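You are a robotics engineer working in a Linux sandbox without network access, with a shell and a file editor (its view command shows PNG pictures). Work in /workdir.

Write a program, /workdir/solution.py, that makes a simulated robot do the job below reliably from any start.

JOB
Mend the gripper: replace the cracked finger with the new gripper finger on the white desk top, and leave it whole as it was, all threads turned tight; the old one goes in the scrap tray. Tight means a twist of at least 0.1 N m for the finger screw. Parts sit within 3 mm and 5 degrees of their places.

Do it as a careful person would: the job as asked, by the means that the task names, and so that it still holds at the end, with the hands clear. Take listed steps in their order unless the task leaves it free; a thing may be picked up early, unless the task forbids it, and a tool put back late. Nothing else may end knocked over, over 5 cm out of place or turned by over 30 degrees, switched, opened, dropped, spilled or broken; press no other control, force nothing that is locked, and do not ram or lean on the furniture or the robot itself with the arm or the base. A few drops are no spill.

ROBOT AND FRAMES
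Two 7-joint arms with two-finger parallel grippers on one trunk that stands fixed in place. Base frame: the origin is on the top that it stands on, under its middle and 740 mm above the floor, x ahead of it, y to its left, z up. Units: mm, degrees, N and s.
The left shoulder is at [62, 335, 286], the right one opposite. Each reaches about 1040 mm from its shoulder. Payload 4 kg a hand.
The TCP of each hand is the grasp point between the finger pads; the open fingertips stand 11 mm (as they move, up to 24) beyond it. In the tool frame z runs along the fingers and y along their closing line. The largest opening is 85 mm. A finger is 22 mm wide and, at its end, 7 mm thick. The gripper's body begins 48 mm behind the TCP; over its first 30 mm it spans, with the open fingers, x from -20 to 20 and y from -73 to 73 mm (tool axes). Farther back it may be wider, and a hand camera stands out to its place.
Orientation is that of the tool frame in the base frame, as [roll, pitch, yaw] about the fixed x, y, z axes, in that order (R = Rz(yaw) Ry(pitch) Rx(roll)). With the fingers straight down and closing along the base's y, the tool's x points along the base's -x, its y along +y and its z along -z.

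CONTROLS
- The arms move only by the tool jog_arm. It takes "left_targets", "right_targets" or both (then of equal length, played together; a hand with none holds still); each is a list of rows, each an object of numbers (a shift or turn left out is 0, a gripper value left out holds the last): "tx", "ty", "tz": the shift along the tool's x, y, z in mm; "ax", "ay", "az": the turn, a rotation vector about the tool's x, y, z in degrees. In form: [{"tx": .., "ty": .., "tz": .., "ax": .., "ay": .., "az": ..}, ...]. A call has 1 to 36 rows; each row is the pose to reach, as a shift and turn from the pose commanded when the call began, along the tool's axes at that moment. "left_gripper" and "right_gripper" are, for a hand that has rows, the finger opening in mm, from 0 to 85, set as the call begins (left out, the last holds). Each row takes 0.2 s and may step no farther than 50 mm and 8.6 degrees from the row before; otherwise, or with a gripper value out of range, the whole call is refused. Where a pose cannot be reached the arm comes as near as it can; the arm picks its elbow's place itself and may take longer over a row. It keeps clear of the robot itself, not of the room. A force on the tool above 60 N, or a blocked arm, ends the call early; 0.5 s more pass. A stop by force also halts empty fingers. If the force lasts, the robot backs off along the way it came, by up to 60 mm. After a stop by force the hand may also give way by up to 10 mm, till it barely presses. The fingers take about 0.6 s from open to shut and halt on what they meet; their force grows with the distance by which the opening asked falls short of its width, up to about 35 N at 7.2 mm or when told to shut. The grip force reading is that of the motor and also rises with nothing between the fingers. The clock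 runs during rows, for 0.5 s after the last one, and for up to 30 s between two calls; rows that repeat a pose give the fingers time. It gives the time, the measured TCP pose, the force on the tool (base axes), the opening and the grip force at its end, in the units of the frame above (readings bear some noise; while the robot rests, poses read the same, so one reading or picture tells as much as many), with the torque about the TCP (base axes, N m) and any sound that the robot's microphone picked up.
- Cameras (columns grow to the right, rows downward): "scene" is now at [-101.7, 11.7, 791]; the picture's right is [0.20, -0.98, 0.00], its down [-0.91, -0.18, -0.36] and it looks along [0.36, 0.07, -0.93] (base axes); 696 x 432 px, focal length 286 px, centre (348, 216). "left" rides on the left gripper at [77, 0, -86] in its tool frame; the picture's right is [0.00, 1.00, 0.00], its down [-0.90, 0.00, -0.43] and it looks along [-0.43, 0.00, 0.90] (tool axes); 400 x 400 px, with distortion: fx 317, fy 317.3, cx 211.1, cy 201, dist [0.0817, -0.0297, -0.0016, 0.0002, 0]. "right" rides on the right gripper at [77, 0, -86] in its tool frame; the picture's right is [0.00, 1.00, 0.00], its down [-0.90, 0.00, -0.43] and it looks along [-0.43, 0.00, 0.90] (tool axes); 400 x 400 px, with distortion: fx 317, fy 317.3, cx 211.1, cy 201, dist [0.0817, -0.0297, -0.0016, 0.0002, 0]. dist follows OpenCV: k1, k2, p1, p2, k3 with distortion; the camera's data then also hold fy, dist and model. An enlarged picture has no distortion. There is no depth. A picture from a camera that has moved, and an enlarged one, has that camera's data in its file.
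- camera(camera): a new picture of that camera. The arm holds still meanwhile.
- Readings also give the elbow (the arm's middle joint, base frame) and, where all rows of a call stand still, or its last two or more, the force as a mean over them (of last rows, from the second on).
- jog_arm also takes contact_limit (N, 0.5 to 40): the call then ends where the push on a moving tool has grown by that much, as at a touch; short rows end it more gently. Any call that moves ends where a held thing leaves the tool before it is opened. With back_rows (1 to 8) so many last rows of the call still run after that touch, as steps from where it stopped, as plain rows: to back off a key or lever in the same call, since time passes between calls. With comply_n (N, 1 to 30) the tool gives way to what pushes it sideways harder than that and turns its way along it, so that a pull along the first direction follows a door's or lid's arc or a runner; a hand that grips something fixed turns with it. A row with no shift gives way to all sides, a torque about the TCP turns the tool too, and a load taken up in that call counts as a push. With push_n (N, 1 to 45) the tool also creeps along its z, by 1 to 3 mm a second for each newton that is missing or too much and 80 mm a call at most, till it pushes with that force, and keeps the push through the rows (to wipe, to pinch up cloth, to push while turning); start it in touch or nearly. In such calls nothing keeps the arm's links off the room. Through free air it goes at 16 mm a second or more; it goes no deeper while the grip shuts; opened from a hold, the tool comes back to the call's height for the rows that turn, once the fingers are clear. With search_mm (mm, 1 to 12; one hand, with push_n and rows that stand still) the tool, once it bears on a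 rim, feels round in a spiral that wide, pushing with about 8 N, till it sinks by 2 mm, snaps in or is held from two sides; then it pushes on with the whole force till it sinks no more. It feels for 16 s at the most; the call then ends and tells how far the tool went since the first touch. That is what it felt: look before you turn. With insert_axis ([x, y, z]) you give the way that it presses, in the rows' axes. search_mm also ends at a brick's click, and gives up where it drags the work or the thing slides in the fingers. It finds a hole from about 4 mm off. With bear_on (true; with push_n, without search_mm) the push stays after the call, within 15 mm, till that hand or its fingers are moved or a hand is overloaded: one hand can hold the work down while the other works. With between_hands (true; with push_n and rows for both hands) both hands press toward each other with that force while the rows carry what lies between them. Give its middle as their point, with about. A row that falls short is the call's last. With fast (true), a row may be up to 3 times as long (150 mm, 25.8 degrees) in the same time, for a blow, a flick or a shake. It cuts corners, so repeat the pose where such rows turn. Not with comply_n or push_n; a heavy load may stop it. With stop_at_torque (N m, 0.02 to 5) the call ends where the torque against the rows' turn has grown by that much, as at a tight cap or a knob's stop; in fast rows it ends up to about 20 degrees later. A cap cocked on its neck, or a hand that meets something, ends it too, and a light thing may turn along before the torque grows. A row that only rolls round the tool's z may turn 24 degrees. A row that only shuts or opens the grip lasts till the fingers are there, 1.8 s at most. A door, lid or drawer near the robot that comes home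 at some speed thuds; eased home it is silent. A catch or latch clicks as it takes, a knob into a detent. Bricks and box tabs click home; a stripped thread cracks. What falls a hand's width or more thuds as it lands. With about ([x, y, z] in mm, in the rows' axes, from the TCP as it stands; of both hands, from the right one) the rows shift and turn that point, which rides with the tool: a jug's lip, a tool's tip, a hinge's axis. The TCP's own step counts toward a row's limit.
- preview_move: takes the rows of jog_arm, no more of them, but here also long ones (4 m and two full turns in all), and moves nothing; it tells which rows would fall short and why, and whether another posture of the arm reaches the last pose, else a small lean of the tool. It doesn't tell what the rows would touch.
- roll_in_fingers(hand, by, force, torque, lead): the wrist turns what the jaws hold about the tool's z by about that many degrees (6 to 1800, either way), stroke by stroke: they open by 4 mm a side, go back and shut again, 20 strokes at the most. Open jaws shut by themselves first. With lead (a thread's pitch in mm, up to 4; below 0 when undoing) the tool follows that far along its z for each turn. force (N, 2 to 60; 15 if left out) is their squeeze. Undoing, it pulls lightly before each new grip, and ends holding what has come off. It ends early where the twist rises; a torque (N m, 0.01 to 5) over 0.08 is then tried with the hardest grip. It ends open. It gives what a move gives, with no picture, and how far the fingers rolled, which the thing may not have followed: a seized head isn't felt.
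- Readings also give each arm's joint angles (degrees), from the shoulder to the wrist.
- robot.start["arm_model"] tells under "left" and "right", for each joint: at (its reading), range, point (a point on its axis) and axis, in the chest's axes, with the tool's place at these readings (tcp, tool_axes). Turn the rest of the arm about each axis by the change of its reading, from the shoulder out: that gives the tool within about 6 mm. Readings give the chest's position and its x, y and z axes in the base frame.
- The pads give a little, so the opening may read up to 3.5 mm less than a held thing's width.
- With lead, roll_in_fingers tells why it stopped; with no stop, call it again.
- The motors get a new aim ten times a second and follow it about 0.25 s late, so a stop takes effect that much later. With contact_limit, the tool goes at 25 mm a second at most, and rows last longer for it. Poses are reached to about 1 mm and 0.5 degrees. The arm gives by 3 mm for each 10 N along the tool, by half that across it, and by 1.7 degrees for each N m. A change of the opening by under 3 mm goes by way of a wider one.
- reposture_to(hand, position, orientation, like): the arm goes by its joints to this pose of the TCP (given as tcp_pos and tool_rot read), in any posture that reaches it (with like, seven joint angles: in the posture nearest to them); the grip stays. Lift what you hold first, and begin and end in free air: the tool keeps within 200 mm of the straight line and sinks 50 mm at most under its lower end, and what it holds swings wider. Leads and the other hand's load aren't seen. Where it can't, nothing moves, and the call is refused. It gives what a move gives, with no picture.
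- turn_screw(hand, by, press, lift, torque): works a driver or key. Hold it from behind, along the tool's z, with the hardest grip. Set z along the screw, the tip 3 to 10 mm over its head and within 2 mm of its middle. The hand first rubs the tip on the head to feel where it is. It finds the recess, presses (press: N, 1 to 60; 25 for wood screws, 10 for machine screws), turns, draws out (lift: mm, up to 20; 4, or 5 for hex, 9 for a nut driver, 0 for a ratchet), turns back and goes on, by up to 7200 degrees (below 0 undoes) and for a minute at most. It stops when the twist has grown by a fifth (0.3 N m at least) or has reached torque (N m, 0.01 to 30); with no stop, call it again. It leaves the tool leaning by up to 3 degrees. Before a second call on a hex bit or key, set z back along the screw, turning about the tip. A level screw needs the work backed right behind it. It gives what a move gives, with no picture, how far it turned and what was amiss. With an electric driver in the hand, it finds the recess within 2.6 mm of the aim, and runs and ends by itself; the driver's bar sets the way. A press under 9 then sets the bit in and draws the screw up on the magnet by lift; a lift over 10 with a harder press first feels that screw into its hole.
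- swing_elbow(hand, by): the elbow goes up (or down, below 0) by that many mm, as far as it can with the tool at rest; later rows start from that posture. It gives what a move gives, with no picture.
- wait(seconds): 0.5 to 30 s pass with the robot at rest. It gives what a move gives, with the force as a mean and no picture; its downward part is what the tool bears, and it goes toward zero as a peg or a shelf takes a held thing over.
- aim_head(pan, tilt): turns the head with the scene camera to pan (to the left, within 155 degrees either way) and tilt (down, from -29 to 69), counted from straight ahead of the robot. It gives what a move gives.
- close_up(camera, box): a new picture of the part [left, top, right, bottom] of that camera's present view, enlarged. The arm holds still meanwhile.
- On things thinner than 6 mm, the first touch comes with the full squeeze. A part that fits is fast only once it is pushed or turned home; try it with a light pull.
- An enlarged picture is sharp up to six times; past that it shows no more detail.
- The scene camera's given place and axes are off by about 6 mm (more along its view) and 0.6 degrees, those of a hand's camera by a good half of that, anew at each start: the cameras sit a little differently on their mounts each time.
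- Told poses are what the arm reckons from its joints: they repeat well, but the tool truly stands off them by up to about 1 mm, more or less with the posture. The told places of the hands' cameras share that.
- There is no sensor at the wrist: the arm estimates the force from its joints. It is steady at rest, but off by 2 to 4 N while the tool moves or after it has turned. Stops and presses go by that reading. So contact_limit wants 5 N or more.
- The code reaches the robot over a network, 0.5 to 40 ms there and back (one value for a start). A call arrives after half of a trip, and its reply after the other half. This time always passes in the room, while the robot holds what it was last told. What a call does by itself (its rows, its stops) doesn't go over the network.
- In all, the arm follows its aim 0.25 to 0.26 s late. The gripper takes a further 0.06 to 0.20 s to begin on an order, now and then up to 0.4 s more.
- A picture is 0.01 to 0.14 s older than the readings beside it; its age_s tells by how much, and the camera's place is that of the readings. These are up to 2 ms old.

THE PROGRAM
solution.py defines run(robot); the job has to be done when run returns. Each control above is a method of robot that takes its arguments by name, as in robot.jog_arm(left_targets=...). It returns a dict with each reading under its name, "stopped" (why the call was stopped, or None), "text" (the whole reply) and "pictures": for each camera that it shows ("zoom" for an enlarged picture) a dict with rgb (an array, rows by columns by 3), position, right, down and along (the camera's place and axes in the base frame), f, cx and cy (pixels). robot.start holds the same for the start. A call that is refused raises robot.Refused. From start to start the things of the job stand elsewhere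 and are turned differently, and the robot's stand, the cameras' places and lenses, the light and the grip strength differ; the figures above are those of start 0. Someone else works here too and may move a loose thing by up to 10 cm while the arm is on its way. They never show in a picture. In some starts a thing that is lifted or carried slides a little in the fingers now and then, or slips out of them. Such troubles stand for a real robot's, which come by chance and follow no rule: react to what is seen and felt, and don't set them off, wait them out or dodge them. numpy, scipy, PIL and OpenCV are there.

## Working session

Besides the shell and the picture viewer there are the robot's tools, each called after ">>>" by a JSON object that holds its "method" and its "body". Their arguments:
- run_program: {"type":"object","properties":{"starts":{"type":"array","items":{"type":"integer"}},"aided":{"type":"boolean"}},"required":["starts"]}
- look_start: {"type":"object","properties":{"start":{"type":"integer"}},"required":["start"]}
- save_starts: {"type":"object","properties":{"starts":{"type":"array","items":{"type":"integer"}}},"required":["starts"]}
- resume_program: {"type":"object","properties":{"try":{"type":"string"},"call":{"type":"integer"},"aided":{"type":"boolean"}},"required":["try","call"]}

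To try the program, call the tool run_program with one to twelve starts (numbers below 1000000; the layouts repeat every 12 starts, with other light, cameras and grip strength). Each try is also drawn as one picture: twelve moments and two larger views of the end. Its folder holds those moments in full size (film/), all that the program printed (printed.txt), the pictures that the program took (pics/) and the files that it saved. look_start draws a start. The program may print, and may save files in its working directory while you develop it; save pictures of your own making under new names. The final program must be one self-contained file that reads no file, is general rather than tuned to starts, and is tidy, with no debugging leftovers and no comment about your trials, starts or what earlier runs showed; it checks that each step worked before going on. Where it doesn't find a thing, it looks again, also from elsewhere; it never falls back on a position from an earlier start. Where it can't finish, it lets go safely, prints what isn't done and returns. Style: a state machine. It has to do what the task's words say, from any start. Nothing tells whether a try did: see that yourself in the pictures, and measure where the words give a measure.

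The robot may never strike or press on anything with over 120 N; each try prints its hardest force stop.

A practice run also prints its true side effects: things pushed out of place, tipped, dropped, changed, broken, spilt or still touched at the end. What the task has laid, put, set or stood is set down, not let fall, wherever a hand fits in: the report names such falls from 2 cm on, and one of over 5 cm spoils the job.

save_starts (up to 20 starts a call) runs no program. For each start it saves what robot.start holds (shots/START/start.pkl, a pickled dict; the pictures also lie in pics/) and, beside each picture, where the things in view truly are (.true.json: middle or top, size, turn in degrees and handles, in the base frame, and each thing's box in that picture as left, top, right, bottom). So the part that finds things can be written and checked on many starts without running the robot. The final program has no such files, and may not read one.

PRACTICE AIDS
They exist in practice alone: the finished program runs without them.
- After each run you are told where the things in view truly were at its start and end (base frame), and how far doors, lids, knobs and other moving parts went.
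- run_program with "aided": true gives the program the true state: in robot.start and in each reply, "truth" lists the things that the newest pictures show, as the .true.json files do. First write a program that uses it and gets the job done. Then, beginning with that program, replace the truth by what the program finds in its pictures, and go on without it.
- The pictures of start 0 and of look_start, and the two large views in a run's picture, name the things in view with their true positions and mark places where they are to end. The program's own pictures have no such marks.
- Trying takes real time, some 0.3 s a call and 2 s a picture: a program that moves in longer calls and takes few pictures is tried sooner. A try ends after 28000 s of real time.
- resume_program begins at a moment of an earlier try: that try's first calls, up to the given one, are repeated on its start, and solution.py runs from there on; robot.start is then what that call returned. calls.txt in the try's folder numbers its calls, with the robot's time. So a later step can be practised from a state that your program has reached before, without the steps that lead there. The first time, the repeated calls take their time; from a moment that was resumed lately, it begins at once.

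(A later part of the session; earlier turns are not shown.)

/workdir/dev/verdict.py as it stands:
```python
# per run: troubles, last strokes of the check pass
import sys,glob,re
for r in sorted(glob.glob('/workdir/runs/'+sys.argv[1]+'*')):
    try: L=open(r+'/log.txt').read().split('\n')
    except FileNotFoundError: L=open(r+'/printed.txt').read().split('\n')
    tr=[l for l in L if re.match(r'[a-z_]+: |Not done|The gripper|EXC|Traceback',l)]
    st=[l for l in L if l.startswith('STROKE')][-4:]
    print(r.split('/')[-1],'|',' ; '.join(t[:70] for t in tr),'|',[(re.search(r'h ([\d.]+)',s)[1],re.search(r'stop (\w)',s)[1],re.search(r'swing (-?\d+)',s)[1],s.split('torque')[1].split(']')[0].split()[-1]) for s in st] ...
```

>>> {"method": "run_program", "body": {"starts": [87,99,102,104,105,106,107,108,109,110,112,113], "aided": true}}

```text
start 87: the program ran to its end; ended at 1340 s after 700 calls; force stops 0; side effects: none; picture: runs/061_start87/film.png
truly, at the start (base frame, mm): gripper finger middle [309.0, -158.0, 35.0], turned -145.0 degrees; gripper finger middle [190.0, -171.0, 109.0], turned 90.0 degrees; cracked finger middle [190.0, -269.0, 109.0], turned -90.0 degrees; scrap tray top [211.0, 25.0, 4.0], turned 62.0 degrees; leaflet middle [512.0, -175.0, 133.0], turned -81.0 degrees; safety goggles middle [530.0, -660.0, 37.0], turned -105.0 degrees; scrap tray middle [211.0, 25.0, 14.0], turned 62.0 degrees
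truly, at the end (base frame, mm): gripper finger middle [190.0, -269.0, 109.0], turned -90.0 degrees; gripper finger middle [190.0, -171.0, 109.0], turned 90.0 degrees; finger screw middle [190.0, -151.0, 77.0], turned -90.0 degrees; finger screw middle [190.0, -267.0, 77.0], turned 17.0 degrees; finger screw middle [190.0, -289.0, 77.0], turned 19.0 degrees; cracked finger middle [207.0, 26.0, 39.0], turned -175.0 degrees; scrap tray top [211.0, 25.0, 4.0], turned 62.0 degrees
 reposture_to reposture_to was refused: it found no way there; nothing moved
   REFUSED reposture_to reposture_to was refused: it found no way there; nothing moved
   REFUSED reposture_to reposture_to was refused: it found no way there; nothing moved
== pick_driver call 44 t 88 cpu 9
GOT screwdriver right DRIVER_GRASPS[44] op 28.1 at [ 102. -446.   30.] stopover False
== pass_driver call 55 t 108 cpu 11
pass_driver: the screwdriver has slipped out of the fingers
FIT 0.98 [ 112.03 -615.35   19.92] [ 0.99 -0.05 -0.1 ]
== pick_driver call 71 t 127 cpu 13
GOT screwdriver right DRIVER_GRASPS[20] op 27.1 at [ 201. -621.   28.] stopover False
== pass_driver call 82 t 143 cpu 15
== undo_screws call 94 t 168 cpu 16
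TIP [  0.06  -0.24 156.  ] collar -0.37 op 28.7 azimuth 10 ok True pads [-0.6 -0.   0. ]
== take_old_finger call 234 t 480 cpu 17
GOT old finger right UPRIGHT_GRASPS[9] op 22.1 at [ 189. -237.  147.] stopover False
take_old_finger: a screw still holds the cracked finger
== undo_screws call 251 t 510 cpu 19
TIP [ -0.54   0.66 155.1 ] collar -1.39 op 28.7 azimuth 10 ok True pads [-1.8  0.   0. ]
== take_old_finger call 309 t 629 cpu 20
GOT old finger right UPRIGHT_GRASPS[5] op 22.4 at [ 191. -239.  149.] stopover False
== take_new_finger call 332 t 673 cpu 24
GOT new finger right UPRIGHT_GRASPS[5] op 22.1 at [ 332. -141.   74.] stopover False
== pass_driver_back call 350 t 700 cpu 26
== lay_driver call 362 t 728 cpu 27
GOT new finger left UPRIGHT_GRASPS[0] op 22.1 at [ 190. -244.  149.] stopover False
GOT new finger left UPRIGHT_GRASPS[0] op 22.1 at [ 190. -246.  149.] stopover False
== take_screw call 396 t 782 cpu 29
== take_screw call 419 t 815 cpu 31
== pick_driver call 442 t 852 cpu 33
GOT screwdriver right DRIVER_GRASPS[60] op 27.1 at [ 103. -442.   27.] stopover False
== pass_driver call 453 t 868 cpu 34
pass_driver: the screwdriver has slipped out of the fingers
FIT 0.96 [ 341.69 -231.58   21.13] [-0.69 -0.71 -0.1 ]
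== pick_driver call 468 t 892 cpu 36
GOT screwdriver right DRIVER_GRASPS[12] op 26.4 at [ 286. -294.   30.] stopover False
== pass_driver call 478 t 909 cpu 37
== tighten_screws call 488 t 930 cpu 38
TIP [ -1.17  -1.88 156.29] collar -1.10 op 28.7 azimuth 10 ok True pads [-1.1 -0.   0. ]
== check_screws call 636 t 1253 cpu 39
TIP [ -0.34  -0.27 155.1 ] collar -1.17 op 28.7 azimuth 10 ok True pads [-1.6 -0.   0. ]
== pass_driver_back call 667 t 1289 cpu 39
== lay_driver call 679 t 1316 cpu 40
The gripper is mended.
end call 696 t 1339.4

start 99: the program ran to its end; ended at 1136 s after 584 calls; force stops 0; side effects: none; picture: runs/061_start99/film.png
truly, at the start (base frame, mm): gripper finger middle [309.0, -158.0, 35.0], turned -145.0 degrees; gripper finger middle [190.0, -171.0, 109.0], turned 90.0 degrees; cracked finger middle [190.0, -269.0, 109.0], turned -90.0 degrees; scrap tray top [211.0, 25.0, 4.0], turned 62.0 degrees; leaflet middle [512.0, -175.0, 133.0], turned -81.0 degrees; safety goggles middle [530.0, -660.0, 37.0], turned -105.0 degrees; leaflet middle [841.0, -220.0, 133.0], turned 90.0 degrees; tape measure middle [760.0, 240.0, 33.0], turned 115.0 degrees
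truly, at the end (base frame, mm): gripper finger middle [190.0, -269.0, 109.0], turned -90.0 degrees; gripper finger middle [190.0, -171.0, 109.0], turned 90.0 degrees; finger screw middle [190.0, -151.0, 77.0], turned -90.0 degrees; finger screw middle [190.0, -267.0, 77.0], turned -118.0 degrees; finger screw middle [190.0, -289.0, 77.0], turned -160.0 degrees; cracked finger middle [204.0, 29.0, 39.0], turned 150.0 degrees; scrap tray top [211.0, 25.0, 4.0], turned 62.0 degrees
== pick_driver call 43 t 80 cpu 8
GOT screwdriver right DRIVER_GRASPS[44] op 28.1 at [ 101. -448.   30.] stopover False
== pass_driver call 54 t 100 cpu 9
== undo_screws call 66 t 124 cpu 10
TIP [  1.3   -2.32 155.18] collar 0.51 op 28.8 azimuth 10 ok True pads [ 0.2 -0.   0. ]
== take_old_finger call 229 t 476 cpu 11
GOT old finger right UPRIGHT_GRASPS[9] op 22.0 at [ 190. -237.  147.] stopover False
== take_new_finger call 254 t 517 cpu 14
GOT new finger right UPRIGHT_GRASPS[5] op 22.4 at [ 332. -143.   74.] stopover False
== pass_driver_back call 272 t 544 cpu 16
== lay_driver call 284 t 571 cpu 17
GOT new finger left UPRIGHT_GRASPS[0] op 22.0 at [ 190. -244.  149.] stopover False
== take_screw call 308 t 615 cpu 19
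== take_screw call 331 t 648 cpu 21
== pick_driver call 356 t 684 cpu 23
GOT screwdriver right DRIVER_GRASPS[60] op 27.2 at [ 106. -440.   27.] stopover False
== pass_driver call 367 t 699 cpu 24
== tighten_screws call 378 t 725 cpu 25
TIP [ -0.37   0.46 155.1 ] collar 0.15 op 28.8 azimuth 10 ok True pads [0.4 0.  0. ]
== check_screws call 527 t 1052 cpu 26
TIP [  0.98  -0.04 154.6 ] collar 0.70 op 28.8 azimuth 10 ok True pads [ 0.6 -0.   0. ]
== pass_driver_back call 558 t 1088 cpu 27
== lay_driver call 567 t 1112 cpu 28
The gripper is mended.
end call 584 t 1136.0

start 102: the program ran to its end; ended at 984 s after 508 calls; force stops 0; side effects: none; picture: runs/061_start102/film.png
truly, at the start (base frame, mm): gripper finger middle [126.0, 57.0, 35.0], turned -124.0 degrees; gripper finger middle [190.0, -71.0, 109.0], turned 90.0 degrees; cracked finger middle [190.0, -169.0, 109.0], turned -90.0 degrees; scrap tray top [253.0, 94.0, 4.0], turned 113.0 degrees; leaflet middle [499.0, -184.0, 133.0], turned -101.0 degrees; cross screwdriver middle [226.0, -271.0, 15.0], turned -25.0 degrees; leaflet middle [841.0, -120.0, 133.0], turned 90.0 degrees; scrap tray middle [253.0, 94.0, 14.0], turned 113.0 degrees; safety goggles middle [530.0, -560.0, 37.0], turned -105.0 degrees
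truly, at the end (base frame, mm): gripper finger middle [190.0, -169.0, 109.0], turned -90.0 degrees; gripper finger middle [190.0, -71.0, 109.0], turned 90.0 degrees; cracked finger middle [254.0, 94.0, 39.0], turned -29.0 degrees; scrap tray top [253.0, 94.0, 4.0], turned 113.0 degrees
== pick_driver call 37 t 83 cpu 9
GOT screwdriver left DRIVER_GRASPS[0] op 27.1 at [ 213. -264.   28.] stopover False
== pass_driver call 49 t 104 cpu 11
== undo_screws call 60 t 129 cpu 12
TIP [ -0.22   0.46 155.91] collar -1.18 op 29.2 azimuth -10 ok True pads [-1.6  0.   0. ]
== take_old_finger call 213 t 476 cpu 14
GOT old finger left UPRIGHT_GRASPS[0] op 22.1 at [ 190. -144.  149.] stopover False
== take_new_finger call 236 t 510 cpu 17
GOT new finger left UPRIGHT_GRASPS[0] op 22.1 at [141.  79.  75.] stopover False
== take_screw call 256 t 537 cpu 19
== take_screw call 279 t 565 cpu 21
== tighten_screws call 304 t 600 cpu 23
TIP [ -1.4    0.67 155.5 ] collar -1.58 op 28.8 azimuth -10 ok True pads [-1.7  0.   0. ]
== check_screws call 449 t 904 cpu 25
TIP [ -0.77   0.85 155.4 ] collar -0.75 op 28.8 azimuth -10 ok True pads [-0.7  0.   0. ]
== pass_driver_back call 480 t 940 cpu 25
== lay_driver call 490 t 960 cpu 26
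The gripper is mended.
end call 508 t 984.1

start 104: the program ran to its end; ended at 993 s after 520 calls; force stops 0; side effects: none; picture: runs/061_start104/film.png
truly, at the start (base frame, mm): gripper finger middle [530.0, -202.0, 35.0], turned 33.0 degrees; gripper finger middle [410.0, 71.0, 109.0], turned -90.0 degrees; finger screw middle [410.0, 73.0, 77.0], turned 90.0 degrees; finger screw middle [410.0, 51.0, 77.0], turned 90.0 degrees; finger screw middle [410.0, 167.0, 77.0], turned 90.0 degrees; finger screw middle [410.0, 189.0, 77.0], turned 90.0 degrees; cracked finger middle [410.0, 169.0, 109.0], turned 90.0 degrees; scrap tray top [370.0, -132.0, 4.0], turned 91.0 degrees; cross screwdriver middle [408.0, 358.0, 15.0], turned -173.0 degrees; scrap tray middle [370.0, -132.0, 14.0], turned 91.0 degrees; leaflet middle [189.0, 39.0, 133.0], turned 87.0 degrees; screw holder middle [564.0, 54.0, 7.0], turned 64.0 degrees
truly, at the end (base frame, mm): gripper finger middle [410.0, 169.0, 109.0], turned 90.0 degrees; gripper finger middle [410.0, 71.0, 109.0], turned -90.0 degrees; finger screw middle [410.0, 73.0, 77.0], turned 90.0 degrees; finger screw middle [410.0, 51.0, 77.0], turned 90.0 degrees; finger screw middle [410.0, 167.0, 77.0], turned -38.0 degrees; finger screw middle [410.0, 189.0, 77.0], turned -60.0 degrees; cracked finger middle [370.0, -132.0, 39.0], turned 30.0 degrees; scrap tray top [371.0, -132.0, 4.0], turned 91.0 degrees; safety goggles middle [70.0, 560.0, 37.0], turned 75.0 degrees
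== pick_driver call 38 t 80 cpu 7
GOT screwdriver right DRIVER_GRASPS[22] op 26.4 at [420. 357.  30.] stopover False
== pass_driver call 50 t 95 cpu 9
== undo_screws call 61 t 125 cpu 9
TIP [ -0.22   0.27 155.6 ] collar -0.13 op 28.8 azimuth 50 ok True pads [-0.1  0.   0. ]
== take_old_finger call 217 t 474 cpu 11
GOT old finger right UPRIGHT_GRASPS[0] op 22.0 at [411. 145. 149.] stopover False
== take_new_finger call 240 t 511 cpu 15
GOT new finger right UPRIGHT_GRASPS[0] op 22.0 at [ 510. -215.   75.] stopover False
GOT new finger right UPRIGHT_GRASPS[0] op 22.0 at [410. 146. 150.] stopover False
== take_screw call 269 t 542 cpu 17
== take_screw call 293 t 573 cpu 19
== tighten_screws call 317 t 602 cpu 22
TIP [ -0.37   0.63 155.2 ] collar -0.49 op 28.8 azimuth 50 ok True pads [-0.5  0.   0. ]
== check_screws call 462 t 904 cpu 23
TIP [  0.03   0.34 155.2 ] collar -0.36 op 28.8 azimuth 50 ok True pads [-0.5  0.   0. ]
== pass_driver_back call 493 t 941 cpu 24
== lay_driver call 503 t 960 cpu 24
The gripper is mended.
end call 520 t 992.8

start 105: the program ran to its end; ended at 1044 s after 562 calls; force stops 0; side effects: none; picture: runs/061_start105/film.png
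truly, at the start (base frame, mm): gripper finger middle [98.0, 194.0, 35.0], turned 15.0 degrees; gripper finger middle [190.0, 29.0, 109.0], turned 90.0 degrees; cracked finger middle [190.0, -69.0, 109.0], turned -90.0 degrees; scrap tray top [243.0, 173.0, 4.0], turned -105.0 degrees; leaflet middle [460.0, -114.0, 133.0], turned -98.0 degrees; scrap tray middle [243.0, 173.0, 14.0], turned -105.0 degrees; cross screwdriver middle [210.0, -186.0, 15.0], turned -13.0 degrees; tape measure middle [760.0, 440.0, 33.0], turned 115.0 degrees
truly, at the end (base frame, mm): gripper finger middle [190.0, -69.0, 109.0], turned -90.0 degrees; gripper finger middle [190.0, 29.0, 109.0], turned 90.0 degrees; finger screw middle [190.0, -67.0, 77.0], turned -127.0 degrees; finger screw middle [190.0, -89.0, 77.0], turned -172.0 degrees; cracked finger middle [246.0, 172.0, 39.0], turned -31.0 degrees; scrap tray top [243.0, 173.0, 4.0], turned -105.0 degrees; leaflet middle [460.0, -114.0, 133.0], turned -98.0 degrees; safety goggles middle [530.0, -460.0, 37.0], turned -105.0 degrees
== pick_driver call 39 t 84 cpu 9
GOT screwdriver right DRIVER_GRASPS[40] op 27.3 at [ 202. -184.   28.] stopover False
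== pass_driver call 50 t 104 cpu 11
== undo_screws call 60 t 126 cpu 12
TIP [ -1.31   0.32 155.7 ] collar 0.42 op 29.2 azimuth -90 ok True pads [1.2 0.  0. ]
undo_screws: the screwdriver does not find the recess
== undo_screws call 131 t 241 cpu 13
TIP [  2.64   0.62 155.19] collar 2.14 op 28.8 azimuth -90 ok True pads [1.9 0.  0. ]
undo_screws: the screwdriver has shifted in the jaws
== undo_screws call 228 t 442 cpu 14
TIP [  4.14   0.61 155.18] collar 3.40 op 29.2 azimuth -90 ok True pads [3.1 0.  0. ]
== take_old_finger call 273 t 530 cpu 14
GOT old finger right UPRIGHT_GRASPS[1] op 22.1 at [190. -44. 149.] stopover False
== take_new_finger call 297 t 566 cpu 18
GOT new finger right UPRIGHT_GRASPS[4] op 22.1 at [ 71. 186.  74.] stopover False
== take_screw call 318 t 601 cpu 20
== take_screw call 341 t 626 cpu 23
== tighten_screws call 364 t 655 cpu 25
TIP [  3.35   0.21 155.28] collar 2.49 op 29.2 azimuth -90 ok True pads [2.1 0.  0. ]
== check_screws call 507 t 970 cpu 27
TIP [  3.08   0.38 155.08] collar 2.56 op 29.2 azimuth -90 ok True pads [2.3 0.  0. ]
== pass_driver_back call 538 t 1008 cpu 27
== lay_driver call 546 t 1024 cpu 28
The gripper is mended.
end call 562 t 1043.8

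start 106: the program ran to its end; ended at 201 s after 83 calls; force stops 0; side effects: none; picture: runs/061_start106/film.png
truly, at the start (base frame, mm): gripper finger middle [193.0, -88.0, 35.0], turned 64.0 degrees; gripper finger middle [110.0, -29.0, 109.0], turned -90.0 degrees; cracked finger middle [110.0, 69.0, 109.0], turned 90.0 degrees; scrap tray top [41.0, -184.0, 4.0], turned -178.0 degrees; screw holder middle [266.0, -21.0, 7.0], turned 93.0 degrees; cross screwdriver middle [233.0, 220.0, 15.0], turned -148.0 degrees
truly, at the end (base frame, mm): gripper finger middle [193.0, -88.0, 35.0], turned 64.0 degrees; gripper finger middle [110.0, -29.0, 109.0], turned -90.0 degrees; finger screw middle [110.0, -27.0, 77.0], turned 90.0 degrees; finger screw middle [110.0, -49.0, 77.0], turned 90.0 degrees; cracked finger middle [110.0, 69.0, 109.0], turned 90.0 degrees; scrap tray top [41.0, -184.0, 4.0], turned -178.0 degrees
== pick_driver call 38 t 86 cpu 7
GOT screwdriver left DRIVER_GRASPS[12] op 26.5 at [250. 227.  29.] stopover False
== pass_driver call 49 t 108 cpu 9
== undo_screws call 59 t 130 cpu 9
undo_screws: the screwdriver has slipped out of the fingers
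FIT 0.88 [110.51  66.24 108.53] [-0.82  0.2  -0.53]
== pick_driver call 82 t 166 cpu 12
pick_driver: no arm can reach the screwdriver
== pick_driver call 82 t 166 cpu 25
pick_driver: no arm can reach the screwdriver
== pick_driver call 82 t 166 cpu 37
pick_driver: no arm can reach the screwdriver
== pick_driver call 82 t 166 cpu 50
pick_driver: no arm can reach the screwdriver
== pick_driver call 82 t 166 cpu 63
pick_driver: no arm can reach the screwdriver
== pick_driver call 82 t 166 cpu 77
pick_driver: no arm can reach the screwdriver
== pick_driver call 82 t 166 cpu 91
pick_driver: no arm can reach the screwdriver
== give_up call 82 t 166 cpu 105
== pick_driver call 82 t 166 cpu 105
pick_driver: no arm can reach the screwdriver
== pick_driver call 82 t 166 cpu 119
pick_driver: no arm can reach the screwdriver
== pick_driver call 82 t 166 cpu 132
pick_driver: no arm can reach the screwdriver
== pick_driver call 82 t 166 cpu 145
pick_driver: no arm can reach the screwdriver
== pick_driver call 82 t 166 cpu 158
pick_driver: no arm can reach the screwdriver
== pick_driver call 82 t 166 cpu 171
pick_driver: no arm can reach the screwdriver
== pick_driver call 82 t 166 cpu 184
pick_driver: no arm can reach the screwdriver
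== pick_driver call 82 t 166 cpu 197
pick_driver: no arm can reach the screwdriver
== give_up call 82 t 166 cpu 209
Not done: undo the screws; put the cracked finger in the scrap tray; fit the new finger; align the new finger; put both screws in the new finger; tighten both screws; check that both screws 
end call 83 t 200.8

start 107: the program ran to its end; ended at 1049 s after 521 calls; force stops 0; side effects: none; picture: runs/061_start107/film.png
truly, at the start (base frame, mm): gripper finger middle [222.0, -95.0, 35.0], turned -131.0 degrees; gripper finger middle [110.0, -29.0, 109.0], turned -90.0 degrees; cracked finger middle [110.0, 69.0, 109.0], turned 90.0 degrees; scrap tray top [53.0, -170.0, 4.0], turned 95.0 degrees; screw holder middle [244.0, 67.0, 7.0], turned 103.0 degrees
truly, at the end (base frame, mm): gripper finger middle [110.0, 69.0, 109.0], turned 90.0 degrees; gripper finger middle [110.0, -29.0, 109.0], turned -90.0 degrees; finger screw middle [110.0, -27.0, 77.0], turned 90.0 degrees; finger screw middle [110.0, -49.0, 77.0], turned 90.0 degrees; cracked finger middle [50.0, -169.0, 39.0], turned 150.0 degrees; scrap tray top [53.0, -170.0, 4.0], turned 95.0 degrees; cross screwdriver middle [229.0, 224.0, 15.0], turned 161.0 degrees
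== pick_driver call 37 t 87 cpu 9
GOT screwdriver left DRIVER_GRASPS[10] op 27.5 at [243. 219.  29.] stopover False
== pass_driver call 48 t 111 cpu 10
== undo_screws call 58 t 134 cpu 11
TIP [  1.25   0.63 155.59] collar 0.60 op 28.8 azimuth 90 ok True pads [0.3 0.  0. ]
== take_old_finger call 211 t 485 cpu 13
GOT old finger left UPRIGHT_GRASPS[1] op 22.0 at [109.  44. 149.] stopover False
== take_new_finger call 236 t 524 cpu 16
GOT new finger left UPRIGHT_GRASPS[5] op 22.3 at [240. -73.  74.] stopover False
GOT new finger left UPRIGHT_GRASPS[1] op 22.0 at [110.  46. 149.] stopover False
== take_screw call 267 t 570 cpu 19
== take_screw call 292 t 610 cpu 21
== tighten_screws call 317 t 650 cpu 24
TIP [  1.1    0.34 155.4 ] collar 0.86 op 28.8 azimuth 90 ok True pads [0.8 0.  0. ]
== check_screws call 464 t 962 cpu 25
TIP [  2.4    0.17 155.38] collar 1.71 op 28.8 azimuth 90 ok True pads [1.4 0.  0. ]
== pass_driver_back call 495 t 1000 cpu 26
== lay_driver call 505 t 1023 cpu 26
The gripper is mended.
end call 521 t 1048.7

start 108: the program ran to its end; ended at 1061 s after 522 calls; force stops 0; side effects: none; picture: runs/061_start108/film.png
truly, at the start (base frame, mm): gripper finger middle [174.0, -121.0, 35.0], turned 86.0 degrees; gripper finger middle [110.0, -29.0, 109.0], turned -90.0 degrees; cracked finger middle [110.0, 69.0, 109.0], turned 90.0 degrees; scrap tray top [44.0, -176.0, 4.0], turned 39.0 degrees; screw holder middle [248.0, 50.0, 7.0], turned 54.0 degrees
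truly, at the end (base frame, mm): gripper finger middle [110.0, 69.0, 109.0], turned 90.0 degrees; gripper finger middle [110.0, -29.0, 109.0], turned -90.0 degrees; finger screw middle [110.0, -27.0, 77.0], turned 90.0 degrees; finger screw middle [110.0, -49.0, 77.0], turned 90.0 degrees; cracked finger middle [39.0, -176.0, 39.0], turned 179.0 degrees; scrap tray top [44.0, -176.0, 4.0], turned 39.0 degrees
== pick_driver call 37 t 87 cpu 7
GOT screwdriver left DRIVER_GRASPS[30] op 27.5 at [209. 182.  28.] stopover False
== pass_driver call 48 t 110 cpu 9
== undo_screws call 58 t 143 cpu 14
TIP [ -0.68  -0.36 155.3 ] collar -1.68 op 33.3 azimuth 90 ok True pads [-2.1 -0.   0. ]
== take_old_finger call 215 t 491 cpu 16
GOT old finger left UPRIGHT_GRASPS[1] op 22.1 at [108.  43. 149.] stopover False
== take_new_finger call 240 t 532 cpu 19
GOT new finger left UPRIGHT_GRASPS[1] op 22.1 at [ 171. -146.   75.] stopover False
== take_screw call 260 t 565 cpu 22
== take_screw call 289 t 615 cpu 24
== tighten_screws call 314 t 668 cpu 26
TIP [ -0.61   0.33 155.12] collar -2.12 op 32.3 azimuth 90 ok True pads [-2.8  0.   0. ]
== check_screws call 462 t 976 cpu 28
TIP [ -0.49   0.18 154.93] collar -2.22 op 31.7 azimuth 90 ok True pads [-3.  0.  0.]
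== pass_driver_back call 495 t 1016 cpu 28
== lay_driver call 506 t 1039 cpu 29
The gripper is mended.
end call 522 t 1060.8

start 109: the program ran to its end; ended at 1676 s after 910 calls; force stops 0; side effects: none; picture: runs/061_start109/film.png
truly, at the start (base frame, mm): gripper finger middle [44.0, 112.0, 35.0], turned -66.0 degrees; gripper finger middle [190.0, 29.0, 109.0], turned 90.0 degrees; cracked finger middle [190.0, -69.0, 109.0], turned -90.0 degrees; scrap tray top [213.0, 232.0, 4.0], turned -92.0 degrees; leaflet middle [464.0, -40.0, 133.0], turned -83.0 degrees; tape measure middle [760.0, 440.0, 33.0], turned 115.0 degrees; cross screwdriver middle [209.0, -229.0, 15.0], turned -33.0 degrees; screw holder middle [91.0, -64.0, 7.0], turned -70.0 degrees
truly, at the end (base frame, mm): gripper finger middle [190.0, -69.0, 109.0], turned -90.0 degrees; gripper finger middle [190.0, 29.0, 109.0], turned 90.0 degrees; finger screw middle [190.0, -67.0, 77.0], turned -15.0 degrees; finger screw middle [190.0, -89.0, 77.0], turned 93.0 degrees; cracked finger middle [214.0, 232.0, 39.0], turned -30.0 degrees; scrap tray top [213.0, 232.0, 4.0], turned -92.0 degrees; leaflet middle [464.0, -40.0, 133.0], turned -83.0 degrees; safety goggles middle [530.0, -460.0, 37.0], turned -105.0 degrees
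30.] stopover False
== pass_driver call 50 t 103 cpu 10
== undo_screws call 60 t 124 cpu 11
TIP [ -0.59  -0.49 155.8 ] collar 0.11 op 28.8 azimuth -90 ok True pads [ 0.4 -0.   0. ]
== take_old_finger call 190 t 392 cpu 12
GOT old finger right UPRIGHT_GRASPS[0] op 22.0 at [190. -44. 149.] stopover False
take_old_finger: a screw still holds the cracked finger
== undo_screws call 209 t 424 cpu 14
TIP [ -2.13   0.36 155.78] collar -0.35 op 28.8 azimuth -90 ok True pads [0.5 0.  0. ]
== take_old_finger call 282 t 560 cpu 15
GOT old finger right UPRIGHT_GRASPS[1] op 22.0 at [189. -44. 149.] stopover False
take_old_finger: a screw still holds the cracked finger
== undo_screws call 301 t 587 cpu 18
TIP [ -2.45  -0.11 155.68] collar -0.66 op 28.8 azimuth -90 ok True pads [ 0.2 -0.   0. ]
== take_old_finger call 362 t 697 cpu 19
GOT old finger right UPRIGHT_GRASPS[5] op 22.4 at [189. -40. 148.] stopover False
take_old_finger: a screw still holds the cracked finger
== undo_screws call 381 t 724 cpu 22
TIP [ -2.88   0.19 156.78] collar -0.60 op 28.8 azimuth -90 ok True pads [0.4 0.  0. ]
== take_old_finger call 448 t 847 cpu 23
GOT old finger right UPRIGHT_GRASPS[2] op 22.0 at [190. -47. 148.] stopover False
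take_old_finger: a screw still holds the cracked finger
== undo_screws call 467 t 877 cpu 25
TIP [ -3.39  -0.21 155.65] collar -1.17 op 28.8 azimuth -90 ok True pads [-0.2 -0.   0. ]
== take_old_finger call 528 t 982 cpu 26
GOT old finger right UPRIGHT_GRASPS[4] op 22.0 at [190. -40. 148.] stopover False
take_old_finger: a screw still holds the cracked finger
== undo_screws call 547 t 1013 cpu 28
TIP [ -4.43   0.1  155.54] collar -1.64 op 29.3 azimuth -90 ok True pads [-0.4  0.   0.1]
== take_old_finger call 608 t 1125 cpu 29
GOT old finger right UPRIGHT_GRASPS[3] op 22.0 at [189. -47. 148.] stopover False
== take_new_finger call 635 t 1166 cpu 33
GOT new finger right UPRIGHT_GRASPS[1] op 22.0 at [ 34. 136.  75.] stopover False
== take_screw call 656 t 1196 cpu 35
== take_screw call 678 t 1221 cpu 38
== tighten_screws call 701 t 1249 cpu 40
TIP [ -4.48  -0.32 155.43] collar -1.72 op 28.8 azimuth -90 ok True pads [-0.5 -0.   0.1]
== check_screws call 850 t 1589 cpu 42
TIP [ -5.85  -0.15 155.7 ] collar -2.25 op 28.8 azimuth -90 ok True pads [-0.6 -0.   0.1]
== pass_driver_back call 883 t 1632 cpu 42
   REFUSED reposture_to reposture_to was refused: it found no way there; nothing moved
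== lay_driver call 893 t 1655 cpu 43
The gripper is mended.
end call 909 t 1675.9

start 110: the program ran to its end; ended at 969 s after 505 calls; force stops 0; side effects: none; picture: runs/061_start110/film.png
truly, at the start (base frame, mm): gripper finger middle [116.0, -109.0, 35.0], turned -176.0 degrees; gripper finger middle [190.0, -171.0, 109.0], turned 90.0 degrees; cracked finger middle [190.0, -269.0, 109.0], turned -90.0 degrees; scrap tray top [246.0, 14.0, 4.0], turned -85.0 degrees; safety goggles middle [530.0, -660.0, 37.0], turned -105.0 degrees; leaflet middle [485.0, -238.0, 133.0], turned -83.0 degrees; scrap tray middle [246.0, 14.0, 14.0], turned -85.0 degrees; cross screwdriver middle [189.0, -438.0, 15.0], turned -2.0 degrees
truly, at the end (base frame, mm): gripper finger middle [190.0, -269.0, 109.0], turned -90.0 degrees; gripper finger middle [190.0, -171.0, 109.0], turned 90.0 degrees; finger screw middle [190.0, -151.0, 77.0], turned -90.0 degrees; finger screw middle [190.0, -267.0, 77.0], turned 148.0 degrees; finger screw middle [190.0, -289.0, 77.0], turned 131.0 degrees; cracked finger middle [246.0, 14.0, 39.0], turned -151.0 degrees; scrap tray top [246.0, 14.0, 4.0], turned -85.0 degrees; cross screwdriver middle [186.0, -438.0, 15.0], turned -2.0 degrees
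== pick_driver call 42 t 80 cpu 8
GOT screwdriver left DRIVER_GRASPS[22] op 26.2 at [ 178. -433.   30.] stopover False
== pass_driver call 53 t 102 cpu 9
== undo_screws call 64 t 130 cpu 10
TIP [  1.98   3.43 156.46] collar 2.14 op 29.0 azimuth -50 ok True pads [2.2 0.  0. ]
== take_old_finger call 212 t 460 cpu 12
GOT old finger left UPRIGHT_GRASPS[0] op 22.0 at [ 190. -243.  148.] stopover False
== take_new_finger call 235 t 495 cpu 15
GOT new finger left UPRIGHT_GRASPS[0] op 22.0 at [ 141. -106.   75.] stopover False
== take_screw call 255 t 523 cpu 16
== take_screw call 279 t 556 cpu 18
== tighten_screws call 302 t 587 cpu 20
TIP [  1.64   0.97 155.6 ] collar 1.60 op 28.7 azimuth -50 ok True pads [1.6 0.  0. ]
== check_screws call 447 t 890 cpu 22
TIP [  1.33   0.73 155.4 ] collar 1.62 op 28.7 azimuth -50 ok True pads [1.7 0.  0. ]
== pass_driver_back call 478 t 924 cpu 23
== lay_driver call 487 t 942 cpu 23
The gripper is mended.
end call 505 t 969.2

start 112: the program ran to its end; ended at 1025 s after 525 calls; force stops 0; side effects: none; picture: runs/061_start112/film.png
truly, at the start (base frame, mm): gripper finger middle [113.0, 12.0, 35.0], turned -32.0 degrees; gripper finger middle [190.0, -71.0, 109.0], turned 90.0 degrees; cracked finger middle [190.0, -169.0, 109.0], turned -90.0 degrees; scrap tray top [238.0, 148.0, 4.0], turned -106.0 degrees; leaflet middle [470.0, -38.0, 133.0], turned -80.0 degrees; cross screwdriver middle [261.0, -330.0, 15.0], turned -7.0 degrees; safety goggles middle [530.0, -560.0, 37.0], turned -105.0 degrees; leaflet middle [841.0, -120.0, 133.0], turned 90.0 degrees; scrap tray middle [238.0, 148.0, 14.0], turned -106.0 degrees
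truly, at the end (base frame, mm): gripper finger middle [190.0, -169.0, 109.0], turned -90.0 degrees; gripper finger middle [190.0, -71.0, 109.0], turned 90.0 degrees; cracked finger middle [238.0, 148.0, 39.0], turned -60.0 degrees; scrap tray top [238.0, 148.0, 4.0], turned -106.0 degrees
== pick_driver call 38 t 83 cpu 9
GOT screwdriver left DRIVER_GRASPS[0] op 27.1 at [ 247. -330.   28.] stopover False
== pass_driver call 50 t 106 cpu 10
== undo_screws call 60 t 132 cpu 11
TIP [ -0.58   1.1  155.6 ] collar -0.49 op 28.8 azimuth -10 ok True pads [-0.5  0.   0. ]
== take_old_finger call 210 t 468 cpu 12
GOT old finger left UPRIGHT_GRASPS[2] op 22.1 at [ 190. -149.  149.] stopover False
== take_new_finger call 233 t 500 cpu 15
GOT new finger left UPRIGHT_GRASPS[11] op 22.1 at [100.  18.  71.] stopover [308.5   8.5   0. ] yaw 45.0 tilt 0
== stop_over call 243 t 524 cpu 24
== take_new_finger call 251 t 535 cpu 24
GOT new finger left UPRIGHT_GRASPS[0] op 22.1 at [291. -10.  74.] stopover False
== take_screw call 273 t 574 cpu 27
== take_screw call 296 t 604 cpu 29
== tighten_screws call 322 t 641 cpu 31
TIP [ -0.94   1.15 155.5 ] collar -0.54 op 28.8 azimuth -10 ok True pads [-0.4  0.   0. ]
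== check_screws call 470 t 949 cpu 33
TIP [ -1.71   1.11 155.19] collar -0.99 op 28.8 azimuth -10 ok True pads [-0.7  0.   0. ]
== pass_driver_back call 501 t 982 cpu 34
== lay_driver call 509 t 1000 cpu 34
The gripper is mended.
end call 525 t 1024.8

start 113: the program ran to its end; ended at 1040 s after 523 calls; force stops 0; side effects: none; picture: runs/061_start113/film.png
truly, at the start (base frame, mm): gripper finger middle [79.0, 186.0, 35.0], turned -1.0 degrees; gripper finger middle [190.0, 29.0, 109.0], turned 90.0 degrees; cracked finger middle [190.0, -69.0, 109.0], turned -90.0 degrees; scrap tray top [242.0, 201.0, 4.0], turned -80.0 degrees; leaflet middle [479.0, -56.0, 133.0], turned -83.0 degrees; cross screwdriver middle [239.0, -158.0, 15.0], turned 26.0 degrees; tape measure middle [760.0, 440.0, 33.0], turned 115.0 degrees; scrap tray middle [242.0, 201.0, 14.0], turned -80.0 degrees; screw holder middle [69.0, -147.0, 7.0], turned -59.0 degrees
truly, at the end (base frame, mm): gripper finger middle [190.0, -69.0, 109.0], turned -90.0 degrees; gripper finger middle [190.0, 29.0, 109.0], turned 90.0 degrees; finger screw middle [190.0, -67.0, 77.0], turned -173.0 degrees; finger screw middle [190.0, -89.0, 77.0], turned 98.0 degrees; cracked finger middle [245.0, 202.0, 39.0], turned -30.0 degrees; scrap tray top [242.0, 201.0, 4.0], turned -80.0 degrees; leaflet middle [479.0, -56.0, 133.0], turned -83.0 degrees; safety goggles middle [530.0, -460.0, 37.0], turned -105.0 degrees
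== pick_driver call 40 t 91 cpu 11
GOT screwdriver right DRIVER_GRASPS[24] op 28.0 at [ 231. -167.   30.] stopover False
== pass_driver call 51 t 110 cpu 13
== undo_screws call 62 t 135 cpu 13
TIP [  1.3   -0.8  155.59] collar 0.52 op 28.8 azimuth -90 ok True pads [ 0.2 -0.   0. ]
== take_old_finger call 222 t 511 cpu 15
GOT old finger right UPRIGHT_GRASPS[1] op 22.0 at [189. -44. 149.] stopover False
== take_new_finger call 245 t 546 cpu 19
GOT new finger right UPRIGHT_GRASPS[5] op 22.4 at [ 49. 186.  74.] stopover False
GOT new finger right UPRIGHT_GRASPS[1] op 22.0 at [189. -47. 148.] stopover False
== take_screw call 276 t 590 cpu 22
== take_screw call 297 t 615 cpu 24
== tighten_screws call 320 t 644 cpu 27
TIP [  0.45  -0.69 155.3 ] collar 0.54 op 28.8 azimuth -90 ok True pads [ 0.6 -0.   0. ]
== check_screws call 465 t 959 cpu 28
TIP [ -0.19  -0.41 155.3 ] collar 0.02 op 28.8 azimuth -90 ok True pads [ 0.1 -0.   0. ]
== pass_driver_back call 496 t 995 cpu 29
== lay_driver call 506 t 1017 cpu 29
The gripper is mended.
end call 523 t 1039.5
```

```bash
cd /workdir && python3 dev/verdict.py 061 | cut -c1-400
```

```text
061_start102 | The gripper is mended. | [('1.10', 'T', '4', '0.08'), ('1.20', 'T', '-10', '-0.02'), ('1.20', 'T', '-2', '0.15'), ('1.10', 'T', '-11', '-0.1')]
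061_start104 | The gripper is mended. | [('1.21', 'T', '-23', '-0.15'), ('1.21', 'T', '-29', '-0.35'), ('1.20', 'T', '2', '-0.18'), ('0.90', 'T', '-8', '-0.35')]
061_start105 | undo_screws: the screwdriver does not find the recess ; undo_screws: the screwdriver has shifted in the jaws ; The gripper is mended. | [('1.02', 'T', '22', '0.25'), ('0.90', 'T', '18', '-0.04'), ('0.90', 'T', '-21', '-0.13'), ('1.11', 'T', '-28', '0.18')]
061_start106 | undo_screws: the screwdriver has slipped out of the fingers ; pick_driver: no arm can reach the screwdriver ; pick_driver: no arm can reach the screwdriver ; pick_driver: no arm can reach the screwdriver ; pick_driver: no arm can reach the screwdriver ; pick_driver: no arm can reach the screwdriver ; pick_driver: no arm can reach the screwdriver ; pick_driver: no arm can reach the s
061_start107 | The gripper is mended. | [('1.01', 'T', '-7', '-0.04'), ('1.10', 'T', '-15', '-0.17'), ('1.01', 'T', '5', '0.'), ('1.00', 'T', '-3', '0.05')]
061_start108 | The gripper is mended. | [('1.30', 'T', '16', '0.05'), ('0.99', 'T', '8', '0.03'), ('1.01', 'T', '9', '-0.07'), ('1.11', 'T', '3', '0.22')]
061_start109 | take_old_finger: a screw still holds the cracked finger ; take_old_finger: a screw still holds the cracked finger ; take_old_finger: a screw still holds the cracked finger ; take_old_finger: a screw still holds the cracked finger ; take_old_finger: a screw still holds the cracked finger ; The gripper is mended. | [('0.90', 'T', '3', '-0.05'), ('0.80', 'T', '-5', '0.14'), ('0.90', 'T
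061_start110 | The gripper is mended. | [('1.10', 'T', '0', '-0.12'), ('1.31', 'T', '-8', '0.02'), ('1.00', 'T', '19', '0.'), ('1.10', 'T', '8', '-0.17')]
061_start112 | The gripper is mended. | [('1.20', 'T', '13', '0.01'), ('1.20', 'T', '-4', '-0.2'), ('1.30', 'T', '17', '-0.1'), ('1.10', 'T', '10', '-0.02')]
061_start113 | The gripper is mended. | [('1.10', 'T', '6', '-0.05'), ('1.00', 'T', '-4', '0.17'), ('0.80', 'T', '7', '0.09'), ('1.00', 'T', '-3', '0.14')]
061_start87 | pass_driver: the screwdriver has slipped out of the fingers ; take_old_finger: a screw still holds the cracked finger ; pass_driver: the screwdriver has slipped out of the fingers ; The gripper is mended. | [('0.91', 'T', '7', '0.08'), ('1.00', 'T', '-2', '-0.22'), ('0.80', 'T', '4', '-0.07'), ('0.81', 'T', '-4', '0.09')]
061_start99 | The gripper is mended. | [('0.90', 'T', '8', '-0.03'), ('0.80', 'T', '-1', '0.05'), ('1.00', 'T', '-40', '-0.01'), ('0.90', 'T', '43', '0.09')]
```

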